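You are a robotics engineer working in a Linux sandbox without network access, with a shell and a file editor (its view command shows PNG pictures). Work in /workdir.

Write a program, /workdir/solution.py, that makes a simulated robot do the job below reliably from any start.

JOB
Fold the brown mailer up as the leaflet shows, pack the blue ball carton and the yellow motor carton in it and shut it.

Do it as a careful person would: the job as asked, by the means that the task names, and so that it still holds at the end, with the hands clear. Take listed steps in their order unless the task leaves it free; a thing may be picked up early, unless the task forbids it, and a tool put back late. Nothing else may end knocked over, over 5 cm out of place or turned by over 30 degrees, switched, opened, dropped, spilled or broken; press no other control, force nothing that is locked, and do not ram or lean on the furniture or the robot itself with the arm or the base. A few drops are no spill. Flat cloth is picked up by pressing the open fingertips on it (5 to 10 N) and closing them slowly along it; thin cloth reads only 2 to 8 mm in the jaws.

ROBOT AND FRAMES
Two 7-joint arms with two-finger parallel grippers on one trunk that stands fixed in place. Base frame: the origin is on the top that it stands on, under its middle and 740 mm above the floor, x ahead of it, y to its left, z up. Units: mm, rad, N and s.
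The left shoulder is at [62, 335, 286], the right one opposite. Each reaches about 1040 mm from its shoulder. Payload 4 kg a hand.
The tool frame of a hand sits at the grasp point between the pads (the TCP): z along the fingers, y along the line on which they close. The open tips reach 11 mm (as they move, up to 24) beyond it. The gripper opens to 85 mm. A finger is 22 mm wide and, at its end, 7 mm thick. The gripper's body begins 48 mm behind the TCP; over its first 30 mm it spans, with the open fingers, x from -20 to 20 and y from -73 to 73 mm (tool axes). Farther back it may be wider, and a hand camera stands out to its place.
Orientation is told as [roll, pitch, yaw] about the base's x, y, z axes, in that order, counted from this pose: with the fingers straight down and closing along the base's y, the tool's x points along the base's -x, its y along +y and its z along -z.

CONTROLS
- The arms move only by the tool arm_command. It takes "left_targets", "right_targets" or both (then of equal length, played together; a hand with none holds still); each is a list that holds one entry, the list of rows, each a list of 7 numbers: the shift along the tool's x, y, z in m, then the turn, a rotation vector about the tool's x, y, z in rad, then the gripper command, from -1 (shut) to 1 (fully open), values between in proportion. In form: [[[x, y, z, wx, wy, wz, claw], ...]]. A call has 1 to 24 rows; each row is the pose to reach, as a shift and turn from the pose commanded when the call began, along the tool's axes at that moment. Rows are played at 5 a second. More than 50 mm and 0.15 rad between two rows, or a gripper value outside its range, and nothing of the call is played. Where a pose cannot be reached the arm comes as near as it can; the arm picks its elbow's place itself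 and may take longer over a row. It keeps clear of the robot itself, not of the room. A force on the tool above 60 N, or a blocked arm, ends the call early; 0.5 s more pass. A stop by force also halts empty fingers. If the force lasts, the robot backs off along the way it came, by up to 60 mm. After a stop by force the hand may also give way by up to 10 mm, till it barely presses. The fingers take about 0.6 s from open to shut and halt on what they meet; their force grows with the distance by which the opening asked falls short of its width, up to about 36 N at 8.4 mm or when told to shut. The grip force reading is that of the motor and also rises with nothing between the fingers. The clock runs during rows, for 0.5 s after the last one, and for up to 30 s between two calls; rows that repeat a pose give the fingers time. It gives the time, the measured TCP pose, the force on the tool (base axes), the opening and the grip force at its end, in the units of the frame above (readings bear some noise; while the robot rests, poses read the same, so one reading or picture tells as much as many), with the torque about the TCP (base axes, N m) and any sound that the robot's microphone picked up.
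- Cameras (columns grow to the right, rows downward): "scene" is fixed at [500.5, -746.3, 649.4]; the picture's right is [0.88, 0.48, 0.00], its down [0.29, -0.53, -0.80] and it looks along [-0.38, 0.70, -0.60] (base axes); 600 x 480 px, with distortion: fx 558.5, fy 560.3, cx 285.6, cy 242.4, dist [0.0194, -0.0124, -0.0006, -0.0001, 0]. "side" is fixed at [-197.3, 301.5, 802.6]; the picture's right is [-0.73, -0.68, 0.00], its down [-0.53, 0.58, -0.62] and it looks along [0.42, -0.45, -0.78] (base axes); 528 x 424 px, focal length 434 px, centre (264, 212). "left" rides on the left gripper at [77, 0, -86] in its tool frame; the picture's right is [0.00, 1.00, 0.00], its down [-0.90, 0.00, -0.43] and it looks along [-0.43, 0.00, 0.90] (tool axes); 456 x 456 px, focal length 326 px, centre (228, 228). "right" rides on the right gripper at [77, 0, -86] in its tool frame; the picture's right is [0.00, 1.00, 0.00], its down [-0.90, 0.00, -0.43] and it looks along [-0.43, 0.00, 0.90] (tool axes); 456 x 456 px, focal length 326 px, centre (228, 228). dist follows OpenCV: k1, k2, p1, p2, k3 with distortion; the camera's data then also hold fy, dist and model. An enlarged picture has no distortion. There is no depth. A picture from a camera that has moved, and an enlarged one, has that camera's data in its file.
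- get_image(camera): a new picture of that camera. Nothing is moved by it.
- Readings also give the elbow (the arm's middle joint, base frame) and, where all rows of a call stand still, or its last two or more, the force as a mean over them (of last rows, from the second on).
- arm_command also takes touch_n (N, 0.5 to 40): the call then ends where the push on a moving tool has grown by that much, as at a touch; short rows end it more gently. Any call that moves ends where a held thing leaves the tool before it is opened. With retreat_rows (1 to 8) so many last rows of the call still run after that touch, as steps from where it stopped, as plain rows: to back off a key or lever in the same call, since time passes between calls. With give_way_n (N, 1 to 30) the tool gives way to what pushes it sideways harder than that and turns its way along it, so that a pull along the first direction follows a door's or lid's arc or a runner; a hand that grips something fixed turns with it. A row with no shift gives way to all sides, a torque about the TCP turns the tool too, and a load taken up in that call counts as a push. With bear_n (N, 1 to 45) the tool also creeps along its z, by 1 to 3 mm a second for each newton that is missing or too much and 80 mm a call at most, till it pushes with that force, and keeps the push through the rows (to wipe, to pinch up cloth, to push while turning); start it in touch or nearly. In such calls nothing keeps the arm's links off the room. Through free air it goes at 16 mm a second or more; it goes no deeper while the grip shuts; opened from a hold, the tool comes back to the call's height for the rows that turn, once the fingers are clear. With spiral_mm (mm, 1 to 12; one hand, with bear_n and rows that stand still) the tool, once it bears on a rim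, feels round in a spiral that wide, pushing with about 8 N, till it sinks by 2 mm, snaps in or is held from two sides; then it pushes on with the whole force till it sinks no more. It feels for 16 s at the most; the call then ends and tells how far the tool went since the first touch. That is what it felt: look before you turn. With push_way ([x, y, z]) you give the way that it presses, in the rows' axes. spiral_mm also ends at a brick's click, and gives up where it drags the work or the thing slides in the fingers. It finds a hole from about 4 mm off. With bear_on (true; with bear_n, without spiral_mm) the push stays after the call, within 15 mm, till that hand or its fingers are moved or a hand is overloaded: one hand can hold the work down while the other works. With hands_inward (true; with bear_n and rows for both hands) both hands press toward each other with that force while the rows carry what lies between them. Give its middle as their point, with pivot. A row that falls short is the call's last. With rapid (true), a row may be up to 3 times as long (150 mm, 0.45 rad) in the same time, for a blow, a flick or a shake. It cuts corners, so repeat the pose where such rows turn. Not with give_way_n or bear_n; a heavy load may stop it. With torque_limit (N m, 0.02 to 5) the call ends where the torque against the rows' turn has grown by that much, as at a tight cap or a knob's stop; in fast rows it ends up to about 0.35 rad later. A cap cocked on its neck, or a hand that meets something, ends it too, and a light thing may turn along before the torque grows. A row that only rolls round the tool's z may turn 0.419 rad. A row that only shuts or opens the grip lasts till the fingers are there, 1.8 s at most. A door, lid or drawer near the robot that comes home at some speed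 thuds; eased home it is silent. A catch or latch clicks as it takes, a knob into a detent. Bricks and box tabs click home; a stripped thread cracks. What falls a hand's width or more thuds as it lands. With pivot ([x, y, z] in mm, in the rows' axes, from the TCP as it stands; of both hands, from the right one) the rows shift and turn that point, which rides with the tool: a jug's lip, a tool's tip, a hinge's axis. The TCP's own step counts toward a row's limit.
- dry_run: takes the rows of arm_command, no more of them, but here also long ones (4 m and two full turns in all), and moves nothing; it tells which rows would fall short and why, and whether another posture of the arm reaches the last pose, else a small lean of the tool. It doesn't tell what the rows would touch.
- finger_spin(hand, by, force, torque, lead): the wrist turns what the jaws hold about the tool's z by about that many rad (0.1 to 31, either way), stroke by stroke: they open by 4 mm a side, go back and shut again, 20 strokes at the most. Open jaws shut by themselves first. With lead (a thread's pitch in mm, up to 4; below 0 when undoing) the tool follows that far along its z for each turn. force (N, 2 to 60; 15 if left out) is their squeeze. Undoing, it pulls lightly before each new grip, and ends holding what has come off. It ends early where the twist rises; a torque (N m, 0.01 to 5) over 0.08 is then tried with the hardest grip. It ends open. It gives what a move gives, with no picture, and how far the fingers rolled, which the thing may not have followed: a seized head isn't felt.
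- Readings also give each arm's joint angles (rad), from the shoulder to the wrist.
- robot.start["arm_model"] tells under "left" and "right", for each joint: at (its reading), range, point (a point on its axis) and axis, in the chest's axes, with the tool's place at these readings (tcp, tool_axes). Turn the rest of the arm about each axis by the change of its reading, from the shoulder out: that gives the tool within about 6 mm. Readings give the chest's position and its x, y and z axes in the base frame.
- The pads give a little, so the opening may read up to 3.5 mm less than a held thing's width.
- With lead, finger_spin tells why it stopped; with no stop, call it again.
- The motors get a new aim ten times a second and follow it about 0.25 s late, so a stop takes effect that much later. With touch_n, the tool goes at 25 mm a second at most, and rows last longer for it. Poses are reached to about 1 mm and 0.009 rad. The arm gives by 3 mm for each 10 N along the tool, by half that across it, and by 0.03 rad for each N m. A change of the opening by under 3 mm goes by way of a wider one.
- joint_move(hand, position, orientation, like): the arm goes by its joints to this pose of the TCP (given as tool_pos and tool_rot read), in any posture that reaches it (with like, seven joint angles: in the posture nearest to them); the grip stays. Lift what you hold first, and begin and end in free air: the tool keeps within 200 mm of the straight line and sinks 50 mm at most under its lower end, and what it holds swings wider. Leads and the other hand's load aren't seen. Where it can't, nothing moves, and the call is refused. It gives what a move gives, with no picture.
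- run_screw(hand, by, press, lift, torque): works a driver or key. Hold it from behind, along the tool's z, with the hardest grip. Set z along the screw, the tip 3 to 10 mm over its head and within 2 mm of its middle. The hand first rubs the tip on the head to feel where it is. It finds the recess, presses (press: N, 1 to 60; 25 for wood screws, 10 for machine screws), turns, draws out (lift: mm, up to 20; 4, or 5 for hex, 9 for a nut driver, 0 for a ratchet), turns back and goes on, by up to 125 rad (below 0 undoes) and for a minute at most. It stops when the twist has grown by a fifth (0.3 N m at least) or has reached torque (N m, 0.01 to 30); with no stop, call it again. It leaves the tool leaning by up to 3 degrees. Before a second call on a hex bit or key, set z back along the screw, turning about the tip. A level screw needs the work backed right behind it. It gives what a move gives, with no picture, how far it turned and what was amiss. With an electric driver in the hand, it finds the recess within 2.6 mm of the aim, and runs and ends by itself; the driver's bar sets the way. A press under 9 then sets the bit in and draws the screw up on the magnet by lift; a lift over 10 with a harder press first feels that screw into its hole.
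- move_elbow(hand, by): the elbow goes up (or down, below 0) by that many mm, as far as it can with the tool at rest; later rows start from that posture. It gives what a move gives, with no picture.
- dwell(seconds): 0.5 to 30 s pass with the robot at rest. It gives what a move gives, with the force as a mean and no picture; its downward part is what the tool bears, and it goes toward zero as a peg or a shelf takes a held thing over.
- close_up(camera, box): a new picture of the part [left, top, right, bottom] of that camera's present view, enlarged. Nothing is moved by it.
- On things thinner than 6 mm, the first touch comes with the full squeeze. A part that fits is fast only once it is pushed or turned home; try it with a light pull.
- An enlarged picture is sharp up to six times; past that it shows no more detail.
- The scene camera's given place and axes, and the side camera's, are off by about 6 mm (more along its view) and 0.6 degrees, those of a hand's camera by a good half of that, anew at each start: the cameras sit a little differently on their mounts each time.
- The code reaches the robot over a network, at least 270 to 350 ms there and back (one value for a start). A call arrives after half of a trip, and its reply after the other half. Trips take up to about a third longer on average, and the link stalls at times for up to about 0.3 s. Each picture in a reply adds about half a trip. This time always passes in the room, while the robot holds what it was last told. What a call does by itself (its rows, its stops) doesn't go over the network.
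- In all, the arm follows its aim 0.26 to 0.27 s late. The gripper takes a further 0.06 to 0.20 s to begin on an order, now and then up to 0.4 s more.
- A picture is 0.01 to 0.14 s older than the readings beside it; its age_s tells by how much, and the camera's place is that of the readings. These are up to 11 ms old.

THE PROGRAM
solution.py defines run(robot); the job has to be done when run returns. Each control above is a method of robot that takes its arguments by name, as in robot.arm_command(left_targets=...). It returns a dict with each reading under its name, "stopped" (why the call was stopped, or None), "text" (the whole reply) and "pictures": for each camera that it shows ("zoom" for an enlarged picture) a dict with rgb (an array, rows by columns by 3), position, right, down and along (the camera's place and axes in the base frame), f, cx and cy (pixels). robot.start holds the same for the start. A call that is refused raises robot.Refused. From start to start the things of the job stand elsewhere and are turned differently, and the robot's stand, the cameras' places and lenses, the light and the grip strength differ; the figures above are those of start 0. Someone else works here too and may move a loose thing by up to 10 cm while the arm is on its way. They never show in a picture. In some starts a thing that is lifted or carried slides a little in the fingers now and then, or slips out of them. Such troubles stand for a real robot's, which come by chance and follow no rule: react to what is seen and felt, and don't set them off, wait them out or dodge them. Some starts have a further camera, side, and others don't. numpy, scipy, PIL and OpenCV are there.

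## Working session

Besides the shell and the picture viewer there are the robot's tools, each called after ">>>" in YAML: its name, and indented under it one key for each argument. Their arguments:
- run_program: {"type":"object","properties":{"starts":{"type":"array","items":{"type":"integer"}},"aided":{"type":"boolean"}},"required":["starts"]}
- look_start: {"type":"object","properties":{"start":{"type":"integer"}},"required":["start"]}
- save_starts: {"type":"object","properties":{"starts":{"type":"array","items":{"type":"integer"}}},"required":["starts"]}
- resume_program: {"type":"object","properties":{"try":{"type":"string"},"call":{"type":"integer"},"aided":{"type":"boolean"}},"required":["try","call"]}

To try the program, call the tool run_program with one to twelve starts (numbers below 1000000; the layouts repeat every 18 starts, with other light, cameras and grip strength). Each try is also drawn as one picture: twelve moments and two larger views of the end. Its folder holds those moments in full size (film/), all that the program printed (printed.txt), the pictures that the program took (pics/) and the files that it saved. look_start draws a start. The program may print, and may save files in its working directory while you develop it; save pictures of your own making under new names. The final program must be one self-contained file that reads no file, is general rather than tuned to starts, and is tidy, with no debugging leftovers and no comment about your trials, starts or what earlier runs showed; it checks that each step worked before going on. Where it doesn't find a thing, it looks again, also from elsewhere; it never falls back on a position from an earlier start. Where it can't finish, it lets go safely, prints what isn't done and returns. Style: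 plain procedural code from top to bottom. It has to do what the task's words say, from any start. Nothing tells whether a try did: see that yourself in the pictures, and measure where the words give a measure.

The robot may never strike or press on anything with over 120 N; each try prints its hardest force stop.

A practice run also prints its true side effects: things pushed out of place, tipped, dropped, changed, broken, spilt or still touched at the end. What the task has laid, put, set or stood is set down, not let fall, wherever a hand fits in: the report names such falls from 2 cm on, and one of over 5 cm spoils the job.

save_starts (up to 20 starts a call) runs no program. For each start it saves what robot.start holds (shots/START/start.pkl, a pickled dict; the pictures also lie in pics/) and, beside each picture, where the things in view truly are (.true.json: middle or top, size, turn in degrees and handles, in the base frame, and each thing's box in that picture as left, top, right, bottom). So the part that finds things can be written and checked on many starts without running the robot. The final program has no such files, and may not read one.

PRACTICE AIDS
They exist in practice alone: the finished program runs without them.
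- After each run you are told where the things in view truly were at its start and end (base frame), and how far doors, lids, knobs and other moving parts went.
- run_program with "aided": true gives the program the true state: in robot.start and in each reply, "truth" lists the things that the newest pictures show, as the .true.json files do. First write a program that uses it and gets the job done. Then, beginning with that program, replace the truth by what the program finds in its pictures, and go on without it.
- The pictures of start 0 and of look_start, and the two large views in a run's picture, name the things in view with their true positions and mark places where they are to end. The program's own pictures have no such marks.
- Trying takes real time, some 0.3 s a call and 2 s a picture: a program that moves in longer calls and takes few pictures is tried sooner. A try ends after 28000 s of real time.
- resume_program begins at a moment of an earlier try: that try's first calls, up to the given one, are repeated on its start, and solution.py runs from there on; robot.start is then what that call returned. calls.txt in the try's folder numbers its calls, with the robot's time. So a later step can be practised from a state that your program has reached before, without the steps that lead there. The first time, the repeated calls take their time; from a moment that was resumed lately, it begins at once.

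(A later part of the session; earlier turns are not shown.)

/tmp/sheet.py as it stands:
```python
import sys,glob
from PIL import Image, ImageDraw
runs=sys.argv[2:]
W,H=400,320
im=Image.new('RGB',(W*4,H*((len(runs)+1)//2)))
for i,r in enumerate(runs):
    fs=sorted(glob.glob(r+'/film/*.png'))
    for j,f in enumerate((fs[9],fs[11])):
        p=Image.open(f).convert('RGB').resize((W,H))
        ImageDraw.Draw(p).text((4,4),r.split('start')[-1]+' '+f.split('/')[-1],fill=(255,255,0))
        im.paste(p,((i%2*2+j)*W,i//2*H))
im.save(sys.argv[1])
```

>>> run_program:
  starts: [1074,1075,1076,1077,1078,1079,1080,1081,1082,1083,1084,1085]

```text
start 1074: the program ran to its end; ended at 1060 s after 492 calls; force stops 0; side effects: none; picture: runs/073_start1074/film.png
truly, at the start (base frame, mm): brown mailer middle [223.0, -202.0, 2.0], turned 99.0 degrees; blue ball carton middle [226.0, 159.0, 13.0], turned -128.0 degrees; brown mailer inside top [219.0, -202.0, 3.0], turned 99.0 degrees; yellow motor carton middle [290.0, 117.0, 14.0], turned -119.0 degrees; brown mailer right front ear middle [288.0, -77.0, 2.0], turned to -0.0 degrees (shut 90.0, open 0.0); order tray middle [258.0, 138.0, 5.0], turned -124.0 degrees; brown mailer right inner wall middle [195.0, -13.0, 2.0], turned to -0.0 degrees (shut 90.0, open 0.0); brown mailer front wall middle [306.0, -189.0, 2.0], turned to -0.0 degrees (shut 90.0, open 0.0); brown mailer right wall top middle [200.0, -46.0, 2.0], turned to -0.0 degrees (shut 90.0, open 0.0); brown mailer right outer wall middle [205.0, -79.0, 2.0], turned to 0.0 degrees (shut 90.0, open 0.0); brown mailer left front ear middle [322.0, -302.0, 2.0], turned to -0.0 degrees (shut 90.0, open 0.0); brown mailer left inner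 wall middle [251.0, -391.0, 2.0], turned to -0.0 degrees (shut 90.0, open 0.0); brown mailer left wall top middle [246.0, -358.0, 2.0], turned to -0.0 degrees (shut 90.0, open 0.0); brown mailer left outer wall middle [241.0, -324.0, 2.0], turned to 0.0 degrees (shut 90.0, open 0.0); brown mailer right back ear middle [124.0, -102.0, 2.0], turned to 0.0 degrees (shut 90.0, open 0.0)
truly, at the end (base frame, mm): brown mailer middle [233.0, -189.0, 2.0], turned 175.0 degrees; brown mailer left wall top middle [323.0, -197.0, 63.0], turned to 90.1 degrees (shut 90.0, open 0.0); brown mailer back wall middle [229.0, -242.0, 32.0], turned to 91.3 degrees (shut 90.0, open 0.0); brown mailer left lid wing middle [312.0, -197.0, 38.0], turned to 96.8 degrees (shut 90.0, open 0.0); brown mailer lid middle [233.0, -189.0, 60.0], turned to 91.3 degrees (shut 90.0, open 0.0); brown mailer left outer wall middle [326.0, -197.0, 32.0], turned to 89.5 degrees (shut 90.0, open 0.0); brown mailer left inner wall middle [319.0, -196.0, 33.0], turned to 89.2 degrees (shut 90.0, open 0.0); order tray middle [258.0, 138.0, 5.0], turned -124.0 degrees; brown mailer right wall top middle [143.0, -181.0, 63.0], turned to 88.6 degrees (shut 90.0, open 0.0); brown mailer tuck flap middle [238.0, -138.0, 31.0], turned to 88.3 degrees (shut 90.0, open 0.0); brown mailer front wall middle [238.0, -135.0, 32.0], turned to 89.1 degrees (shut 90.0, open 0.0); brown mailer right inner wall middle [147.0, -182.0, 33.0], turned to 90.7 degrees (shut 90.0, open 0.0); brown mailer right outer wall middle [140.0, -181.0, 32.0], turned to 89.5 degrees (shut 90.0, open 0.0)
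truly, parts that move: brown mailer right front ear turns from 90 (shut) to 0 (open) degrees: -0 at the start, -13.4 to 147 on the way, 89.5 at the end; brown mailer right inner wall turns from 90 (shut) to 0 (open) degrees: -0 at the start, -0 to 108.7 on the way, 90.7 at the end; brown mailer front wall turns from 90 (shut) to 0 (open) degrees: -0 at the start, -0 to 141.3 on the way, 89.1 at the end; brown mailer right wall top turns from 90 (shut) to 0 (open) degrees: -0 at the start, -0 to 98.7 on the way, 88.6 at the end; brown mailer right outer wall turns from 90 (shut) to 0 (open) degrees: 0 at the start, -0.2 to 90.4 on the way, 89.5 at the end; brown mailer left front ear turns from 90 (shut) to 0 (open) degrees: -0 at the start, -13.4 to 149 on the way, 89.5 at the end; brown mailer left inner wall turns from 90 (shut) to 0 (open) degrees: -0 at the start, -0 to 108.2 on the way, 89.2 at the end; brown mailer left wall top turns from 90 (shut) to 0 (open) degrees: -0 at the start, -0 to 98.4 on the way, 90.1 at the end
The mailer is folded, packed and shut.

start 1075: the program ran to its end; ended at 1168 s after 577 calls; force stops 1, the hardest at 60 N; side effects: none; picture: runs/073_start1075/film.png
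truly, at the start (base frame, mm): brown mailer middle [167.0, -169.0, 2.0], turned 42.0 degrees; blue ball carton middle [429.0, 180.0, 13.0], turned 121.0 degrees; brown mailer inside top [164.0, -166.0, 3.0], turned 42.0 degrees; yellow motor carton middle [367.0, 135.0, 14.0], turned 130.0 degrees; order tray middle [398.0, 158.0, 5.0], turned 126.0 degrees; brown mailer right front ear middle [307.0, -154.0, 2.0], turned to -0.0 degrees (shut 90.0, open 0.0); brown mailer right inner wall middle [308.0, -40.0, 2.0], turned to -0.0 degrees (shut 90.0, open 0.0); brown mailer right wall top middle [283.0, -63.0, 2.0], turned to -0.0 degrees (shut 90.0, open 0.0); brown mailer front wall middle [223.0, -231.0, 2.0], turned to -0.0 degrees (shut 90.0, open 0.0); brown mailer right outer wall middle [258.0, -86.0, 2.0], turned to 0.0 degrees (shut 90.0, open 0.0); brown mailer right back ear middle [195.0, -31.0, 2.0], turned to 0.0 degrees (shut 90.0, open 0.0); brown mailer right lid wing middle [131.0, 25.0, 2.0], turned to 0.0 degrees (shut 90.0, open 0.0)
truly, at the end (base frame, mm): brown mailer middle [294.0, -16.0, 2.0], turned 168.0 degrees; order tray middle [393.0, 162.0, 5.0], turned 122.0 degrees; brown mailer left wall top middle [382.0, -34.0, 63.0], turned to 88.6 degrees (shut 90.0, open 0.0); brown mailer back wall middle [283.0, -68.0, 32.0], turned to 91.3 degrees (shut 90.0, open 0.0); brown mailer lid middle [294.0, -16.0, 60.0], turned to 91.3 degrees (shut 90.0, open 0.0); brown mailer left lid wing middle [371.0, -33.0, 38.0], turned to 96.6 degrees (shut 90.0, open 0.0); brown mailer left inner wall middle [378.0, -34.0, 33.0], turned to 90.7 degrees (shut 90.0, open 0.0); brown mailer left outer wall middle [385.0, -35.0, 32.0], turned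 to 89.5 degrees (shut 90.0, open 0.0); brown mailer front wall middle [305.0, 38.0, 32.0], turned to 89.1 degrees (shut 90.0, open 0.0); brown mailer tuck flap middle [304.0, 35.0, 31.0], turned to 88.3 degrees (shut 90.0, open 0.0); brown mailer right wall top middle [205.0, 3.0, 63.0], turned to 88.7 degrees (shut 90.0, open 0.0); brown mailer right inner wall middle [209.0, 2.0, 33.0], turned to 90.6 degrees (shut 90.0, open 0.0); brown mailer right outer wall middle [202.0, 4.0, 32.0], turned to 89.5 degrees (shut 90.0, open 0.0)
truly, parts that move: brown mailer right front ear turns from 90 (shut) to 0 (open) degrees: -0 at the start, -15.7 to 147.2 on the way, 89.5 at the end; brown mailer right inner wall turns from 90 (shut) to 0 (open) degrees: -0 at the start, -0 to 109.6 on the way, 90.6 at the end; brown mailer right wall top turns from 90 (shut) to 0 (open) degrees: -0 at the start, -0 to 98.6 on the way, 88.7 at the end; brown mailer front wall turns from 90 (shut) to 0 (open) degrees: -0 at the start, -0 to 142.1 on the way, 89.1 at the end; brown mailer right outer wall turns from 90 (shut) to 0 (open) degrees: 0 at the start, 0 to 90.4 on the way, 89.5 at the end; brown mailer right back ear turns from 90 (shut) to 0 (open) degrees: 0 at the start, -64.7 to 150.2 on the way, 89.5 at the end; brown mailer right lid wing turns from 90 (shut) to 0 (open) degrees: 0 at the start, 0 to 167.7 on the way, 98.2 at the end; brown mailer back wall turns from 90 (shut) to 0 (open) degrees: -0 at the start, -0.5 to 158.6 on the way, 91.3 at the end
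Trying again, since the right hand did not get through (stopped in row 8 (left hand): the force on the tool passed its limit at 60 N (the readings are from after the stop); the commanded pose is now the measured one).
The mailer is folded, packed and shut.

start 1076: the program ran to its end; ended at 1062 s after 469 calls; force stops 0; side effects: none; picture: runs/073_start1076/film.png
truly, at the start (base frame, mm): brown mailer middle [218.0, -203.0, 2.0], turned 96.0 degrees; blue ball carton middle [115.0, 135.0, 13.0], turned -2.0 degrees; brown mailer inside top [214.0, -203.0, 3.0], turned 96.0 degrees; yellow motor carton middle [112.0, 211.0, 14.0], turned 7.0 degrees; brown mailer left front ear middle [312.0, -308.0, 2.0], turned to -0.0 degrees (shut 90.0, open 0.0); brown mailer left inner wall middle [237.0, -393.0, 2.0], turned to -0.0 degrees (shut 90.0, open 0.0); brown mailer left wall top middle [234.0, -360.0, 2.0], turned to -0.0 degrees (shut 90.0, open 0.0); brown mailer left outer wall middle [231.0, -326.0, 2.0], turned to 0.0 degrees (shut 90.0, open 0.0); brown mailer front wall middle [302.0, -194.0, 2.0], turned to -0.0 degrees (shut 90.0, open 0.0); brown mailer right front ear middle [290.0, -81.0, 2.0], turned to -0.0 degrees (shut 90.0, open 0.0); brown mailer left back ear middle [147.0, -324.0, 2.0], turned to 0.0 degrees (shut 90.0, open 0.0)
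truly, at the end (base frame, mm): brown mailer left wall top middle [223.0, 14.0, 63.0], turned to 88.0 degrees (shut 90.0, open 0.0); brown mailer right wall top middle [279.0, -158.0, 63.0], turned to 85.6 degrees (shut 90.0, open 0.0); brown mailer left outer wall middle [222.0, 17.0, 32.0], turned to 89.5 degrees (shut 90.0, open 0.0); brown mailer left inner wall middle [225.0, 10.0, 33.0], turned to 91.3 degrees (shut 90.0, open 0.0); brown mailer right lid wing middle [277.0, -147.0, 38.0], turned to 96.2 degrees (shut 90.0, open 0.0); brown mailer right outer wall middle [280.0, -161.0, 32.0], turned to 89.6 degrees (shut 90.0, open 0.0); brown mailer right inner wall middle [278.0, -154.0, 33.0], turned to 93.7 degrees (shut 90.0, open 0.0); brown mailer lid middle [252.0, -72.0, 60.0], turned to 91.3 degrees (shut 90.0, open 0.0); brown mailer back wall middle [302.0, -55.0, 32.0], turned to 91.3 degrees (shut 90.0, open 0.0); order tray middle [114.0, 173.0, 5.0], turned 3.0 degrees; brown mailer tuck flap middle [203.0, -88.0, 31.0], turned to 88.3 degrees (shut 90.0, open 0.0); brown mailer front wall middle [200.0, -89.0, 32.0], turned to 89.1 degrees (shut 90.0, open 0.0)
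truly, parts that move: brown mailer left front ear turns from 90 (shut) to 0 (open) degrees: -0 at the start, -11.2 to 146.7 on the way, 89.5 at the end; brown mailer left inner wall turns from 90 (shut) to 0 (open) degrees: -0 at the start, -0 to 108.1 on the way, 91.3 at the end; brown mailer left wall top turns from 90 (shut) to 0 (open) degrees: -0 at the start, -0 to 98.8 on the way, 88 at the end; brown mailer left outer wall turns from 90 (shut) to 0 (open) degrees: 0 at the start, -0.1 to 90.4 on the way, 89.5 at the end; brown mailer front wall turns from 90 (shut) to 0 (open) degrees: -0 at the start, -0 to 140.3 on the way, 89.1 at the end; brown mailer right front ear turns from 90 (shut) to 0 (open) degrees: -0 at the start, -11.2 to 143.7 on the way, 89.5 at the end; brown mailer left back ear turns from 90 (shut) to 0 (open) degrees: 0 at the start, -68.6 to 149.5 on the way, 89.5 at the end; brown mailer right outer wall turns from 90 (shut) to 0 (open) degrees: 0 at the start, 0 to 90.4 on the way, 89.6 at the end
The mailer is folded, packed and shut.

start 1077: the program ran to its end; ended at 722 s after 304 calls; force stops 0; side effects: none; picture: runs/073_start1077/film.png
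truly, at the start (base frame, mm): brown mailer middle [48.0, -158.0, 2.0], turned -92.0 degrees; blue ball carton middle [262.0, -527.0, 13.0], turned 5.0 degrees; brown mailer inside top [52.0, -158.0, 3.0], turned -92.0 degrees; yellow motor carton middle [249.0, -452.0, 14.0], turned 14.0 degrees; mailer leaflet middle [454.0, -243.0, 133.0], turned -92.0 degrees; order tray middle [256.0, -490.0, 5.0], turned 10.0 degrees; brown mailer tuck flap middle [294.0, -167.0, 2.0], turned to -0.0 degrees (shut 90.0, open 0.0)
truly, at the end (base frame, mm): brown mailer middle [-3.0, 148.0, 2.0], turned -180.0 degrees; blue ball carton middle [262.0, -527.0, 13.0], turned 5.0 degrees; brown mailer inside top [-3.0, 144.0, 3.0], turned -180.0 degrees; yellow motor carton middle [249.0, -452.0, 14.0], turned 14.0 degrees; mailer leaflet middle [454.0, -243.0, 133.0], turned -92.0 degrees; brown mailer left lid wing middle [102.0, 74.0, 114.0], turned to 0.2 degrees (shut 90.0, open 0.0); brown mailer tuck flap middle [-3.0, 56.0, 190.0], turned to -9.2 degrees (shut 90.0, open 0.0)
truly, parts that move: brown mailer tuck flap turns from 90 (shut) to 0 (open) degrees: -0 at the start, -9.2 to 2.5 on the way, -9.2 at the end; brown mailer lid turns from 90 (shut) to 0 (open) degrees: -0 at the start, -4 to 9.5 on the way, -0.3 at the end; brown mailer back wall turns from 90 (shut) to 0 (open) degrees: -0 at the start, -0.1 to 157.7 on the way, 80.2 at the end; brown mailer left lid wing turns from 90 (shut) to 0 (open) degrees: 0 at the start, 0 to 1.2 on the way, 0.2 at the end; brown mailer left back ear turns from 90 (shut) to 0 (open) degrees: 0 at the start, -61.8 to 152.1 on the way, 85.3 at the end; brown mailer left outer wall turns from 90 (shut) to 0 (open)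 degrees: 0 at the start, -0.1 to 9.9 on the way, 0.3 at the end; brown mailer right lid wing turns from 90 (shut) to 0 (open) degrees: 0 at the start, 0 to 0.2 on the way, 0.2 at the end; brown mailer right back ear turns from 90 (shut) to 0 (open) degrees: 0 at the start, -61.8 to 145 on the way, 81.5 at the end
Trying again, since the right hand did not get through (stopped in row 4 (left hand): the arm was blocked (arm near the other arm); the commanded pose is now the measured one).
Trying again, since the right hand did not get through.
Trying again, since the right hand did not get through.
Trying again, since the right hand did not get through.
Stopped, since the right hand did not get through. Not done: locking the first side wall, locking the other side wall, packing the blue carton, packing the yellow carton, folding the first wing, folding the other wing, shutting the lid.

start 1078: the program ran to its end; ended at 970 s after 469 calls; force stops 0; side effects: none; picture: runs/073_start1078/film.png
truly, at the start (base frame, mm): brown mailer middle [273.0, -153.0, 2.0], turned 77.0 degrees; blue ball carton middle [226.0, 251.0, 13.0], turned -78.0 degrees; brown mailer inside top [269.0, -152.0, 3.0], turned 77.0 degrees; yellow motor carton middle [299.0, 273.0, 14.0], turned -68.0 degrees; brown mailer front wall middle [355.0, -172.0, 2.0], turned to -0.0 degrees (shut 90.0, open 0.0); brown mailer right front ear middle [380.0, -61.0, 2.0], turned to -0.0 degrees (shut 90.0, open 0.0); brown mailer left front ear middle [329.0, -283.0, 2.0], turned to -0.0 degrees (shut 90.0, open 0.0); order tray middle [262.0, 262.0, 5.0], turned -73.0 degrees; brown mailer right outer wall middle [301.0, -32.0, 2.0], turned to 0.0 degrees (shut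 90.0, open 0.0); brown mailer left outer wall middle [245.0, -274.0, 2.0], turned to 0.0 degrees (shut 90.0, open 0.0); brown mailer right wall top middle [309.0, 1.0, 2.0], turned to -0.0 degrees (shut 90.0, open 0.0); brown mailer right inner wall middle [316.0, 33.0, 2.0], turned to -0.0 degrees (shut 90.0, open 0.0); brown mailer left wall top middle [238.0, -307.0, 2.0], turned to -0.0 degrees (shut 90.0, open 0.0); brown mailer back wall middle [191.0, -134.0, 2.0], turned to -0.0 degrees (shut 90.0, open 0.0); brown mailer left inner wall middle [230.0, -339.0, 2.0], turned to -0.0 degrees (shut 90.0, open 0.0); brown mailer right back ear middle [218.0, -24.0, 2.0], turned to 0.0 degrees (shut 90.0, open 0.0)
truly, at the end (base frame, mm): brown mailer middle [305.0, -98.0, 2.0], turned -180.0 degrees; brown mailer left wall top middle [395.0, -98.0, 63.0], turned to 90.1 degrees (shut 90.0, open 0.0); brown mailer back wall middle [305.0, -151.0, 32.0], turned to 91.3 degrees (shut 90.0, open 0.0); brown mailer lid middle [305.0, -98.0, 60.0], turned to 91.3 degrees (shut 90.0, open 0.0); brown mailer front wall middle [305.0, -43.0, 32.0], turned to 89.1 degrees (shut 90.0, open 0.0); brown mailer tuck flap middle [305.0, -46.0, 31.0], turned to 88.3 degrees (shut 90.0, open 0.0); brown mailer left lid wing middle [385.0, -98.0, 38.0], turned to 96.4 degrees (shut 90.0, open 0.0); brown mailer left outer wall middle [399.0, -98.0, 32.0], turned to 89.5 degrees (shut 90.0, open 0.0); brown mailer left inner wall middle [391.0, -98.0, 33.0], turned to 89.2 degrees (shut 90.0, open 0.0); brown mailer right wall top middle [215.0, -98.0, 62.0], turned to 92.2 degrees (shut 90.0, open 0.0); order tray middle [262.0, 262.0, 5.0], turned -73.0 degrees; brown mailer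 right inner wall middle [219.0, -98.0, 32.0], turned to 87.1 degrees (shut 90.0, open 0.0); brown mailer right outer wall middle [212.0, -98.0, 32.0], turned to 89.6 degrees (shut 90.0, open 0.0)
truly, parts that move: brown mailer front wall turns from 90 (shut) to 0 (open) degrees: -0 at the start, -0 to 140.4 on the way, 89.1 at the end; brown mailer right front ear turns from 90 (shut) to 0 (open) degrees: -0 at the start, -11.5 to 143.7 on the way, 89.5 at the end; brown mailer left front ear turns from 90 (shut) to 0 (open) degrees: -0 at the start, -11.5 to 142.3 on the way, 89.5 at the end; brown mailer right outer wall turns from 90 (shut) to 0 (open) degrees: 0 at the start, -0.2 to 90.4 on the way, 89.6 at the end; brown mailer left outer wall turns from 90 (shut) to 0 (open) degrees: 0 at the start, 0 to 90.4 on the way, 89.5 at the end; brown mailer right wall top turns from 90 (shut) to 0 (open) degrees: -0 at the start, -0 to 99.2 on the way, 92.2 at the end; brown mailer right inner wall turns from 90 (shut) to 0 (open) degrees: -0 at the start, -0 to 106.4 on the way, 87.1 at the end; brown mailer left wall top turns from 90 (shut) to 0 (open) degrees: -0 at the start, -0 to 97.9 on the way, 90.1 at the end
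The mailer is folded, packed and shut.

start 1079: the program ran to its end; ended at 983 s after 463 calls; force stops 0; side effects: none; picture: runs/073_start1079/film.png
truly, at the start (base frame, mm): brown mailer middle [297.0, -142.0, 2.0], turned 73.0 degrees; blue ball carton middle [191.0, 200.0, 13.0], turned -11.0 degrees; brown mailer inside top [293.0, -141.0, 3.0], turned 73.0 degrees; yellow motor carton middle [199.0, 275.0, 14.0], turned -2.0 degrees; brown mailer front wall middle [377.0, -167.0, 2.0], turned to -0.0 degrees (shut 90.0, open 0.0); brown mailer right front ear middle [410.0, -58.0, 2.0], turned to -0.0 degrees (shut 90.0, open 0.0); brown mailer left front ear middle [343.0, -275.0, 2.0], turned to -0.0 degrees (shut 90.0, open 0.0); brown mailer right outer wall middle [334.0, -24.0, 2.0], turned to 0.0 degrees (shut 90.0, open 0.0); brown mailer left outer wall middle [260.0, -261.0, 2.0], turned to 0.0 degrees (shut 90.0, open 0.0); brown mailer right wall top middle [344.0, 9.0, 2.0], turned to -0.0 degrees (shut 90.0, open 0.0); brown mailer left wall top middle [250.0, -293.0, 2.0], turned to -0.0 degrees (shut 90.0, open 0.0); brown mailer right inner wall middle [353.0, 40.0, 2.0], turned to -0.0 degrees (shut 90.0, open 0.0); brown mailer left inner wall middle [241.0, -325.0, 2.0], turned to -0.0 degrees (shut 90.0, open 0.0); brown mailer back wall middle [216.0, -117.0, 2.0], turned to -0.0 degrees (shut 90.0, open 0.0); brown mailer right back ear middle [251.0, -9.0, 2.0], turned to 0.0 degrees (shut 90.0, open 0.0); brown mailer left back ear middle [184.0, -226.0, 2.0], turned to 0.0 degrees (shut 90.0, open 0.0)
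truly, at the end (base frame, mm): brown mailer left wall top middle [363.0, -187.0, 62.0], turned to 92.9 degrees (shut 90.0, open 0.0); brown mailer back wall middle [262.0, -213.0, 32.0], turned to 91.3 degrees (shut 90.0, open 0.0); brown mailer left lid wing middle [352.0, -184.0, 38.0], turned to 98.9 degrees (shut 90.0, open 0.0); brown mailer left outer wall middle [366.0, -188.0, 32.0], turned to 89.6 degrees (shut 90.0, open 0.0); brown mailer left inner wall middle [359.0, -186.0, 32.0], turned to 86.4 degrees (shut 90.0, open 0.0); brown mailer lid middle [277.0, -162.0, 60.0], turned to 91.3 degrees (shut 90.0, open 0.0); brown mailer front wall middle [292.0, -109.0, 32.0], turned to 89.1 degrees (shut 90.0, open 0.0); brown mailer tuck flap middle [291.0, -112.0, 31.0], turned to 88.3 degrees (shut 90.0, open 0.0); brown mailer right wall top middle [190.0, -136.0, 63.0], turned to 87.6 degrees (shut 90.0, open 0.0); order tray middle [195.0, 238.0, 5.0], turned -6.0 degrees; brown mailer right inner wall middle [194.0, -137.0, 33.0], turned to 91.8 degrees (shut 90.0, open 0.0); brown mailer right outer wall middle [187.0, -135.0, 32.0], turned to 89.5 degrees (shut 90.0, open 0.0)
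truly, parts that move: brown mailer front wall turns from 90 (shut) to 0 (open) degrees: -0 at the start, -0 to 142.2 on the way, 89.1 at the end; brown mailer right front ear turns from 90 (shut) to 0 (open) degrees: -0 at the start, -15.8 to 148.4 on the way, 89.5 at the end; brown mailer left front ear turns from 90 (shut) to 0 (open) degrees: -0 at the start, -15.8 to 145.9 on the way, 89.5 at the end; brown mailer right outer wall turns from 90 (shut) to 0 (open) degrees: 0 at the start, -0.2 to 90.4 on the way, 89.5 at the end; brown mailer left outer wall turns from 90 (shut) to 0 (open) degrees: 0 at the start, 0 to 90.4 on the way, 89.6 at the end; brown mailer right wall top turns from 90 (shut) to 0 (open) degrees: -0 at the start, -0 to 98.1 on the way, 87.6 at the end; brown mailer left wall top turns from 90 (shut) to 0 (open) degrees: -0 at the start, -0 to 99.1 on the way, 92.9 at the end; brown mailer right inner wall turns from 90 (shut) to 0 (open) degrees: -0 at the start, -0 to 108.9 on the way, 91.8 at the end
The mailer is folded, packed and shut.

start 1080: the program ran to its end; ended at 1068 s after 486 calls; force stops 0; side effects: none; picture: runs/073_start1080/film.png
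truly, at the start (base frame, mm): brown mailer middle [229.0, -193.0, 2.0], turned 63.0 degrees; blue ball carton middle [104.0, 119.0, 13.0], turned 3.0 degrees; brown mailer inside top [225.0, -191.0, 3.0], turned 63.0 degrees; yellow motor carton middle [94.0, 195.0, 14.0], turned 12.0 degrees; brown mailer right inner wall middle [316.0, -23.0, 2.0], turned to -0.0 degrees (shut 90.0, open 0.0); brown mailer right wall top middle [301.0, -53.0, 2.0], turned to -0.0 degrees (shut 90.0, open 0.0); brown mailer right outer wall middle [286.0, -83.0, 2.0], turned to 0.0 degrees (shut 90.0, open 0.0); brown mailer right front ear middle [355.0, -130.0, 2.0], turned to -0.0 degrees (shut 90.0, open 0.0); brown mailer right back ear middle [207.0, -54.0, 2.0], turned to 0.0 degrees (shut 90.0, open 0.0); brown mailer left front ear middle [251.0, -332.0, 2.0], turned to -0.0 degrees (shut 90.0, open 0.0); brown mailer front wall middle [304.0, -232.0, 2.0], turned to -0.0 degrees (shut 90.0, open 0.0); brown mailer right lid wing middle [127.0, -24.0, 2.0], turned to 0.0 degrees (shut 90.0, open 0.0)
truly, at the end (base frame, mm): brown mailer left wall top middle [333.0, -212.0, 62.0], turned to 93.3 degrees (shut 90.0, open 0.0); brown mailer left lid wing middle [322.0, -211.0, 38.0], turned to 95.9 degrees (shut 90.0, open 0.0); brown mailer left outer wall middle [336.0, -212.0, 32.0], turned to 89.6 degrees (shut 90.0, open 0.0); brown mailer back wall middle [234.0, -247.0, 32.0], turned to 91.3 degrees (shut 90.0, open 0.0); brown mailer left inner wall middle [329.0, -211.0, 32.0], turned to 86.0 degrees (shut 90.0, open 0.0); brown mailer lid middle [244.0, -195.0, 60.0], turned to 91.3 degrees (shut 90.0, open 0.0); brown mailer right wall top middle [155.0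, -178.0, 63.0], turned to 90.4 degrees (shut 90.0, open 0.0); brown mailer tuck flap middle [253.0, -144.0, 31.0], turned to 88.3 degrees (shut 90.0, open 0.0); brown mailer front wall middle [254.0, -141.0, 32.0], turned to 89.1 degrees (shut 90.0, open 0.0); brown mailer right inner wall middle [159.0, -179.0, 33.0], turned to 88.9 degrees (shut 90.0, open 0.0); brown mailer right outer wall middle [152.0, -178.0, 32.0], turned to 89.5 degrees (shut 90.0, open 0.0)
truly, parts that move: brown mailer right inner wall turns from 90 (shut) to 0 (open) degrees: -0 at the start, -0 to 109.5 on the way, 88.9 at the end; brown mailer right wall top turns from 90 (shut) to 0 (open) degrees: -0 at the start, -0 to 98.5 on the way, 90.4 at the end; brown mailer right outer wall turns from 90 (shut) to 0 (open) degrees: 0 at the start, -0.2 to 90.4 on the way, 89.5 at the end; brown mailer right front ear turns from 90 (shut) to 0 (open) degrees: -0 at the start, -14.4 to 145.8 on the way, 89.5 at the end; brown mailer right back ear turns from 90 (shut) to 0 (open) degrees: 0 at the start, -58.6 to 151 on the way, 89.5 at the end; brown mailer left front ear turns from 90 (shut) to 0 (open) degrees: -0 at the start, -14.4 to 145.9 on the way, 89.5 at the end; brown mailer front wall turns from 90 (shut) to 0 (open) degrees: -0 at the start, -0 to 141.8 on the way, 89.1 at the end; brown mailer right lid wing turns from 90 (shut) to 0 (open) degrees: 0 at the start, 0 to 170.5 on the way, 100.3 at the end
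Trying again, since the yellow carton is not in the fingers.
The mailer is folded, packed and shut.

start 1081: the program ran to its end; ended at 1016 s after 478 calls; force stops 0; side effects: none; picture: runs/073_start1081/film.png
truly, at the start (base frame, mm): brown mailer middle [246.0, -104.0, 2.0], turned 81.0 degrees; blue ball carton middle [267.0, 330.0, 13.0], turned 109.0 degrees; brown mailer inside top [242.0, -104.0, 3.0], turned 81.0 degrees; yellow motor carton middle [197.0, 299.0, 14.0], turned 119.0 degrees; brown mailer front wall middle [329.0, -117.0, 2.0], turned to -0.0 degrees (shut 90.0, open 0.0); brown mailer right front ear middle [345.0, -5.0, 2.0], turned to -0.0 degrees (shut 90.0, open 0.0); brown mailer left front ear middle [311.0, -229.0, 2.0], turned to -0.0 degrees (shut 90.0, open 0.0); brown mailer right outer wall middle [265.0, 18.0, 2.0], turned to 0.0 degrees (shut 90.0, open 0.0); brown mailer right wall top middle [270.0, 52.0, 2.0], turned to -0.0 degrees (shut 90.0, open 0.0); brown mailer right inner wall middle [275.0, 85.0, 2.0], turned to -0.0 degrees (shut 90.0, open 0.0); brown mailer left outer wall middle [227.0, -227.0, 2.0], turned to 0.0 degrees (shut 90.0, open 0.0); brown mailer left wall top middle [222.0, -260.0, 2.0], turned to -0.0 degrees (shut 90.0, open 0.0); brown mailer back wall middle [162.0, -91.0, 2.0], turned to -0.0 degrees (shut 90.0, open 0.0); brown mailer right back ear middle [181.0, 21.0, 2.0], turned to 0.0 degrees (shut 90.0, open 0.0); brown mailer left inner wall middle [217.0, -293.0, 2.0], turned to -0.0 degrees (shut 90.0, open 0.0); order tray middle [232.0, 315.0, 5.0], turned 114.0 degrees
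truly, at the end (base frame, mm): brown mailer right wall top middle [266.0, -168.0, 63.0], turned to 88.9 degrees (shut 90.0, open 0.0); brown mailer left wall top middle [204.0, 1.0, 63.0], turned to 89.2 degrees (shut 90.0, open 0.0); brown mailer right lid wing middle [263.0, -158.0, 38.0], turned to 97.1 degrees (shut 90.0, open 0.0); brown mailer right outer wall middle [267.0, -171.0, 32.0], turned to 89.5 degrees (shut 90.0, open 0.0); brown mailer right inner wall middle [265.0, -165.0, 33.0], turned to 90.5 degrees (shut 90.0, open 0.0); brown mailer left outer wall middle [203.0, 4.0, 32.0], turned to 89.5 degrees (shut 90.0, open 0.0); order tray middle [232.0, 315.0, 5.0], turned 114.0 degrees; brown mailer left inner wall middle [205.0, -2.0, 33.0], turned to 90.1 degrees (shut 90.0, open 0.0); brown mailer lid middle [235.0, -83.0, 60.0], turned to 91.3 degrees (shut 90.0, open 0.0); brown mailer back wall middle [285.0, -65.0, 32.0], turned to 91.3 degrees (shut 90.0, open 0.0); brown mailer tuck flap middle [187.0, -101.0, 31.0], turned to 88.3 degrees (shut 90.0, open 0.0); brown mailer front wall middle [184.0, -102.0, 32.0], turned to 89.1 degrees (shut 90.0, open 0.0)
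truly, parts that move: brown mailer front wall turns from 90 (shut) to 0 (open) degrees: -0 at the start, -0 to 142.1 on the way, 89.1 at the end; brown mailer right front ear turns from 90 (shut) to 0 (open) degrees: -0 at the start, -15.7 to 145.9 on the way, 89.5 at the end; brown mailer left front ear turns from 90 (shut) to 0 (open) degrees: -0 at the start, -15.7 to 146.3 on the way, 89.5 at the end; brown mailer right outer wall turns from 90 (shut) to 0 (open) degrees: 0 at the start, 0 to 90.4 on the way, 89.5 at the end; brown mailer right wall top turns from 90 (shut) to 0 (open) degrees: -0 at the start, -0 to 97.8 on the way, 88.9 at the end; brown mailer right inner wall turns from 90 (shut) to 0 (open) degrees: -0 at the start, -0 to 108.7 on the way, 90.5 at the end; brown mailer left outer wall turns from 90 (shut) to 0 (open) degrees: 0 at the start, -0.1 to 90.4 on the way, 89.5 at the end; brown mailer left wall top turns from 90 (shut) to 0 (open) degrees: -0 at the start, -0 to 98.9 on the way, 89.2 at the end
The mailer is folded, packed and shut.

start 1082: the program ran to its end; ended at 1009 s after 505 calls; force stops 0; side effects: none; picture: runs/073_start1082/film.png
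truly, at the start (base frame, mm): brown mailer middle [249.0, 201.0, 2.0], turned 85.0 degrees; blue ball carton middle [136.0, 632.0, 13.0], turned 135.0 degrees; brown mailer inside top [245.0, 201.0, 3.0], turned 85.0 degrees; yellow motor carton middle [87.0, 574.0, 14.0], turned 145.0 degrees; brown mailer left front ear middle [321.0, 80.0, 2.0], turned to -0.0 degrees (shut 90.0, open 0.0); order tray middle [111.0, 603.0, 5.0], turned 140.0 degrees; brown mailer left wall top middle [234.0, 44.0, 2.0], turned to -0.0 degrees (shut 90.0, open 0.0); brown mailer left outer wall middle [238.0, 77.0, 2.0], turned to 0.0 degrees (shut 90.0, open 0.0); brown mailer left inner wall middle [232.0, 10.0, 2.0], turned to -0.0 degrees (shut 90.0, open 0.0); brown mailer front wall middle [332.0, 193.0, 2.0], turned to -0.0 degrees (shut 90.0, open 0.0); brown mailer left back ear middle [156.0, 95.0, 2.0], turned to 0.0 degrees (shut 90.0, open 0.0); brown mailer back wall middle [164.0, 208.0, 2.0], turned to -0.0 degrees (shut 90.0, open 0.0); brown mailer right front ear middle [341.0, 307.0, 2.0], turned to -0.0 degrees (shut 90.0, open 0.0); brown mailer left lid wing middle [72.0, 112.0, 2.0], turned to 0.0 degrees (shut 90.0, open 0.0); brown mailer right outer wall middle [260.0, 324.0, 2.0], turned to 0.0 degrees (shut 90.0, open 0.0); brown mailer lid middle [82.0, 216.0, 2.0], turned to -0.0 degrees (shut 90.0, open 0.0)
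truly, at the end (base frame, mm): brown mailer right wall top middle [328.0, 194.0, 62.0], turned to 93.5 degrees (shut 90.0, open 0.0); brown mailer right lid wing middle [316.0, 193.0, 38.0], turned to 99.6 degrees (shut 90.0, open 0.0); brown mailer back wall middle [231.0, 234.0, 32.0], turned to 91.3 degrees (shut 90.0, open 0.0); brown mailer right outer wall middle [331.0, 195.0, 32.0], turned to 89.6 degrees (shut 90.0, open 0.0); brown mailer right inner wall middle [324.0, 194.0, 32.0], turned to 85.8 degrees (shut 90.0, open 0.0); brown mailer lid middle [238.0, 181.0, 60.0], turned to 91.3 degrees (shut 90.0, open 0.0); brown mailer left wall top middle [149.0, 168.0, 63.0], turned to 87.0 degrees (shut 90.0, open 0.0); brown mailer front wall middle [246.0, 127.0, 32.0], turned to 89.1 degrees (shut 90.0, open 0.0); brown mailer left inner wall middle [153.0, 169.0, 33.0], turned to 92.4 degrees (shut 90.0, open 0.0); brown mailer left outer wall middle [146.0, 168.0, 32.0], turned to 89.6 degrees (shut 90.0, open 0.0)
truly, parts that move: brown mailer left front ear turns from 90 (shut) to 0 (open) degrees: -0 at the start, -16.9 to 142.5 on the way, 89.5 at the end; brown mailer left wall top turns from 90 (shut) to 0 (open) degrees: -0 at the start, -0 to 98.6 on the way, 87 at the end; brown mailer left outer wall turns from 90 (shut) to 0 (open) degrees: 0 at the start, 0 to 90.4 on the way, 89.6 at the end; brown mailer left inner wall turns from 90 (shut) to 0 (open) degrees: -0 at the start, -0 to 110.5 on the way, 92.4 at the end; brown mailer front wall turns from 90 (shut) to 0 (open) degrees: -0 at the start, -0 to 142.6 on the way, 89.1 at the end; brown mailer left back ear turns from 90 (shut) to 0 (open) degrees: 0 at the start, -60.7 to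 151 on the way, 89.4 at the end; brown mailer back wall turns from 90 (shut) to 0 (open) degrees: -0 at the start, -0.4 to 157.5 on the way, 91.3 at the end; brown mailer right front ear turns from 90 (shut) to 0 (open) degrees: -0 at the start, -16.9 to 149.5 on the way, 89.5 at the end
The mailer is folded, packed and shut.

start 1083: the program ran to its end; ended at 1008 s after 478 calls; force stops 0; side effects: none; picture: runs/073_start1083/film.png
truly, at the start (base frame, mm): brown mailer middle [236.0, -146.0, 2.0], turned 106.0 degrees; blue ball carton middle [243.0, 179.0, 13.0], turned -34.0 degrees; brown mailer inside top [232.0, -147.0, 3.0], turned 106.0 degrees; yellow motor carton middle [279.0, 245.0, 14.0], turned -24.0 degrees; brown mailer left front ear middle [348.0, -232.0, 2.0], turned to -0.0 degrees (shut 90.0, open 0.0); brown mailer front wall middle [317.0, -122.0, 2.0], turned to -0.0 degrees (shut 90.0, open 0.0); brown mailer left wall top middle [281.0, -297.0, 2.0], turned to -0.0 degrees (shut 90.0, open 0.0); brown mailer left outer wall middle [271.0, -265.0, 2.0], turned to 0.0 degrees (shut 90.0, open 0.0); brown mailer left inner wall middle [290.0, -329.0, 2.0], turned to -0.0 degrees (shut 90.0, open 0.0); order tray middle [261.0, 212.0, 5.0], turned -29.0 degrees; brown mailer right front ear middle [284.0, -13.0, 2.0], turned to -0.0 degrees (shut 90.0, open 0.0); brown mailer left back ear middle [189.0, -278.0, 2.0], turned to 0.0 degrees (shut 90.0, open 0.0); brown mailer back wall middle [155.0, -170.0, 2.0], turned to -0.0 degrees (shut 90.0, open 0.0); brown mailer right outer wall middle [201.0, -27.0, 2.0], turned to 0.0 degrees (shut 90.0, open 0.0); brown mailer right inner wall middle [182.0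, 37.0, 2.0], turned to -0.0 degrees (shut 90.0, open 0.0); brown mailer right wall top middle [192.0, 6.0, 2.0], turned to -0.0 degrees (shut 90.0, open 0.0)
truly, at the end (base frame, mm): brown mailer left wall top middle [311.0, -178.0, 63.0], turned to 87.6 degrees (shut 90.0, open 0.0); brown mailer left lid wing middle [300.0, -178.0, 38.0], turned to 97.4 degrees (shut 90.0, open 0.0); brown mailer left outer wall middle [315.0, -178.0, 32.0], turned to 89.5 degrees (shut 90.0, open 0.0); brown mailer left inner wall middle [307.0, -178.0, 33.0], turned to 91.8 degrees (shut 90.0, open 0.0); brown mailer lid middle [221.0, -175.0, 60.0], turned to 91.3 degrees (shut 90.0, open 0.0); brown mailer back wall middle [219.0, -228.0, 32.0], turned to 91.3 degrees (shut 90.0, open 0.0); order tray middle [261.0, 212.0, 5.0], turned -29.0 degrees; brown mailer right wall top middle [131.0, -172.0, 63.0], turned to 90.1 degrees (shut 90.0, open 0.0); brown mailer tuck flap middle [223.0, -124.0, 31.0], turned to 88.3 degrees (shut 90.0, open 0.0); brown mailer front wall middle [223.0, -121.0, 32.0], turned to 89.1 degrees (shut 90.0, open 0.0); brown mailer right inner wall middle [135.0, -172.0, 33.0], turned to 89.2 degrees (shut 90.0, open 0.0); brown mailer right outer wall middle [128.0, -172.0, 32.0], turned to 89.5 degrees (shut 90.0, open 0.0)
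truly, parts that move: brown mailer left front ear turns from 90 (shut) to 0 (open) degrees: -0 at the start, -13.4 to 148.3 on the way, 89.5 at the end; brown mailer front wall turns from 90 (shut) to 0 (open) degrees: -0 at the start, -0 to 141.4 on the way, 89.1 at the end; brown mailer left wall top turns from 90 (shut) to 0 (open) degrees: -0 at the start, -0 to 98.6 on the way, 87.6 at the end; brown mailer left outer wall turns from 90 (shut) to 0 (open) degrees: 0 at the start, -1.8 to 90.4 on the way, 89.5 at the end; brown mailer left inner wall turns from 90 (shut) to 0 (open) degrees: -0 at the start, -0 to 106.5 on the way, 91.8 at the end; brown mailer right front ear turns from 90 (shut) to 0 (open) degrees: -0 at the start, -13.4 to 148 on the way, 89.5 at the end; brown mailer left back ear turns from 90 (shut) to 0 (open) degrees: 0 at the start, -57.6 to 149.8 on the way, 89.4 at the end; brown mailer back wall turns from 90 (shut) to 0 (open) degrees: -0 at the start, -0.5 to 156.5 on the way, 91.3 at the end
The mailer is folded, packed and shut.

start 1084: the program ran to its end; ended at 982 s after 455 calls; force stops 0; side effects: none; picture: runs/073_start1084/film.png
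truly, at the start (base frame, mm): brown mailer middle [223.0, -62.0, 2.0], turned 72.0 degrees; blue ball carton middle [403.0, 282.0, 13.0], turned -122.0 degrees; brown mailer inside top [219.0, -60.0, 3.0], turned 72.0 degrees; yellow motor carton middle [471.0, 247.0, 14.0], turned -112.0 degrees; order tray middle [437.0, 264.0, 5.0], turned -117.0 degrees; brown mailer front wall middle [303.0, -87.0, 2.0], turned to -0.0 degrees (shut 90.0, open 0.0); brown mailer right front ear middle [337.0, 21.0, 2.0], turned to -0.0 degrees (shut 90.0, open 0.0); brown mailer right outer wall middle [261.0, 57.0, 2.0], turned to 0.0 degrees (shut 90.0, open 0.0); brown mailer left front ear middle [268.0, -195.0, 2.0], turned to -0.0 degrees (shut 90.0, open 0.0); brown mailer right wall top middle [272.0, 89.0, 2.0], turned to -0.0 degrees (shut 90.0, open 0.0); brown mailer right inner wall middle [282.0, 120.0, 2.0], turned to -0.0 degrees (shut 90.0, open 0.0); brown mailer left outer wall middle [185.0, -180.0, 2.0], turned to 0.0 degrees (shut 90.0, open 0.0); brown mailer back wall middle [143.0, -36.0, 2.0], turned to -0.0 degrees (shut 90.0, open 0.0); brown mailer right back ear middle [179.0, 72.0, 2.0], turned to 0.0 degrees (shut 90.0, open 0.0); brown mailer left wall top middle [175.0, -212.0, 2.0], turned to -0.0 degrees (shut 90.0, open 0.0); brown mailer left back ear middle [109.0, -144.0, 2.0], turned to 0.0 degrees (shut 90.0, open 0.0)
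truly, at the end (base frame, mm): order tray middle [437.0, 264.0, 5.0], turned -117.0 degrees; brown mailer front wall middle [372.0, 85.0, 32.0], turned to 89.1 degrees (shut 90.0, open 0.0); brown mailer tuck flap middle [371.0, 82.0, 31.0], turned to 88.3 degrees (shut 90.0, open 0.0); brown mailer left wall top middle [439.0, 3.0, 63.0], turned to 87.6 degrees (shut 90.0, open 0.0); brown mailer lid middle [354.0, 33.0, 60.0], turned to 91.3 degrees (shut 90.0, open 0.0); brown mailer left lid wing middle [429.0, 6.0, 38.0], turned to 94.4 degrees (shut 90.0, open 0.0); brown mailer right wall top middle [269.0, 64.0, 63.0], turned to 90.6 degrees (shut 90.0, open 0.0); brown mailer left inner wall middle [435.0, 4.0, 33.0], turned to 91.7 degrees (shut 90.0, open 0.0); brown mailer left outer wall middle [442.0, 2.0, 32.0], turned to 89.5 degrees (shut 90.0, open 0.0); brown mailer back wall middle [336.0, -17.0, 32.0], turned to 91.3 degrees (shut 90.0, open 0.0); brown mailer right inner wall middle [272.0, 63.0, 33.0], turned to 88.8 degrees (shut 90.0, open 0.0); brown mailer right outer wall middle [266.0, 65.0, 32.0], turned to 89.5 degrees (shut 90.0, open 0.0)
truly, parts that move: brown mailer front wall turns from 90 (shut) to 0 (open) degrees: -0 at the start, -0 to 142.5 on the way, 89.1 at the end; brown mailer right front ear turns from 90 (shut) to 0 (open) degrees: -0 at the start, -16.7 to 144.7 on the way, 89.5 at the end; brown mailer right outer wall turns from 90 (shut) to 0 (open) degrees: 0 at the start, 0 to 90.4 on the way, 89.5 at the end; brown mailer left front ear turns from 90 (shut) to 0 (open) degrees: -0 at the start, -16.7 to 147.4 on the way, 89.5 at the end; brown mailer right wall top turns from 90 (shut) to 0 (open) degrees: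 -0 at the start, -0 to 98 on the way, 90.6 at the end; brown mailer right inner wall turns from 90 (shut) to 0 (open) degrees: -0 at the start, -0 to 107.8 on the way, 88.8 at the end; brown mailer left outer wall turns from 90 (shut) to 0 (open) degrees: 0 at the start, -0.2 to 90.4 on the way, 89.5 at the end; brown mailer back wall turns from 90 (shut) to 0 (open) degrees: -0 at the start, -0 to 159.7 on the way, 91.3 at the end
The mailer is folded, packed and shut.

start 1085: the program ran to its end; ended at 1027 s after 510 calls; force stops 0; side effects: none; picture: runs/073_start1085/film.png
truly, at the start (base frame, mm): brown mailer middle [230.0, 211.0, 2.0], turned 99.0 degrees; blue ball carton middle [182.0, 597.0, 13.0], turned 117.0 degrees; brown mailer inside top [226.0, 211.0, 3.0], turned 99.0 degrees; yellow motor carton middle [118.0, 557.0, 14.0], turned 126.0 degrees; brown mailer left front ear middle [330.0, 112.0, 2.0], turned to -0.0 degrees (shut 90.0, open 0.0); brown mailer left inner wall middle [261.0, 23.0, 2.0], turned to -0.0 degrees (shut 90.0, open 0.0); brown mailer left wall top middle [255.0, 55.0, 2.0], turned to -0.0 degrees (shut 90.0, open 0.0); brown mailer left outer wall middle [250.0, 89.0, 2.0], turned to 0.0 degrees (shut 90.0, open 0.0); order tray middle [150.0, 577.0, 5.0], turned 122.0 degrees; brown mailer front wall middle [313.0, 225.0, 2.0], turned to -0.0 degrees (shut 90.0, open 0.0); brown mailer left back ear middle [166.0, 86.0, 2.0], turned to 0.0 degrees (shut 90.0, open 0.0); brown mailer back wall middle [146.0, 198.0, 2.0], turned to -0.0 degrees (shut 90.0, open 0.0); brown mailer left lid wing middle [81.0, 81.0, 2.0], turned to 0.0 degrees (shut 90.0, open 0.0); brown mailer right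 inner wall middle [199.0, 400.0, 2.0], turned to -0.0 degrees (shut 90.0, open 0.0); brown mailer right front ear middle [293.0, 337.0, 2.0], turned to -0.0 degrees (shut 90.0, open 0.0); brown mailer lid middle [64.0, 184.0, 2.0], turned to -0.0 degrees (shut 90.0, open 0.0)
truly, at the end (base frame, mm): brown mailer middle [238.0, -181.0, 2.0], turned 172.0 degrees; brown mailer left wall top middle [327.0, -192.0, 63.0], turned to 89.0 degrees (shut 90.0, open 0.0); brown mailer left lid wing middle [315.0, -192.0, 38.0], turned to 100.1 degrees (shut 90.0, open 0.0); brown mailer back wall middle [231.0, -233.0, 32.0], turned to 91.3 degrees (shut 90.0, open 0.0); brown mailer left outer wall middle [330.0, -193.0, 32.0], turned to 89.5 degrees (shut 90.0, open 0.0); brown mailer left inner wall middle [323.0, -192.0, 33.0], turned to 90.3 degrees (shut 90.0, open 0.0); brown mailer lid middle [238.0, -181.0, 60.0], turned to 91.3 degrees (shut 90.0, open 0.0); brown mailer right wall top middle [148.0, -169.0, 63.0], turned to 90.8 degrees (shut 90.0, open 0.0); brown mailer tuck flap middle [244.0, -130.0, 31.0], turned to 88.3 degrees (shut 90.0, open 0.0); brown mailer front wall middle [245.0, -127.0, 32.0], turned to 89.1 degrees (shut 90.0, open 0.0); brown mailer right inner wall middle [152.0, -169.0, 32.0], turned to 88.5 degrees (shut 90.0, open 0.0); brown mailer right outer wall middle [145.0, -168.0, 32.0], turned to 89.5 degrees (shut 90.0, open 0.0)
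truly, parts that move: brown mailer left front ear turns from 90 (shut) to 0 (open) degrees: -0 at the start, -14 to 143.3 on the way, 89.5 at the end; brown mailer left inner wall turns from 90 (shut) to 0 (open) degrees: -0 at the start, -0 to 109.6 on the way, 90.3 at the end; brown mailer left wall top turns from 90 (shut) to 0 (open) degrees: -0 at the start, -0 to 98 on the way, 89 at the end; brown mailer left outer wall turns from 90 (shut) to 0 (open) degrees: 0 at the start, -0.2 to 90.4 on the way, 89.5 at the end; brown mailer front wall turns from 90 (shut) to 0 (open) degrees: -0 at the start, -0 to 141.6 on the way, 89.1 at the end; brown mailer left back ear turns from 90 (shut) to 0 (open) degrees: 0 at the start, -57.9 to 151.4 on the way, 89.5 at the end; brown mailer back wall turns from 90 (shut) to 0 (open) degrees: -0 at the start, -0.3 to 156.6 on the way, 91.3 at the end; brown mailer left lid wing turns from 90 (shut) to 0 (open) degrees: 0 at the start, 0 to 170.5 on the way, 100.1 at the end
The mailer is folded, packed and shut.
```

```bash
cd /workdir; md5sum solution.py; ls runs | tail -14; timeout 100 python3 /tmp/sheet.py /tmp/sheetA.png runs/073_start10{74,75,76,77,78,79}; timeout 100 python3 /tmp/sheet.py /tmp/sheetB.png runs/073_start10{80,81,82,83,84,85}; ls -la /tmp/sheetA.png /tmp/sheetB.png
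```

```text
055aaf6904b59b27148aede8544070fc  solution.py
071_start1073
072_start1062
073_start1074
073_start1075
073_start1076
073_start1077
073_start1078
073_start1079
073_start1080
073_start1081
073_start1082
073_start1083
073_start1084
073_start1085
-rw-r--r-- 1 agent agent 1225100 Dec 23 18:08 /tmp/sheetA.png
-rw-r--r-- 1 agent agent 1304381 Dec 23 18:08 /tmp/sheetB.png
```

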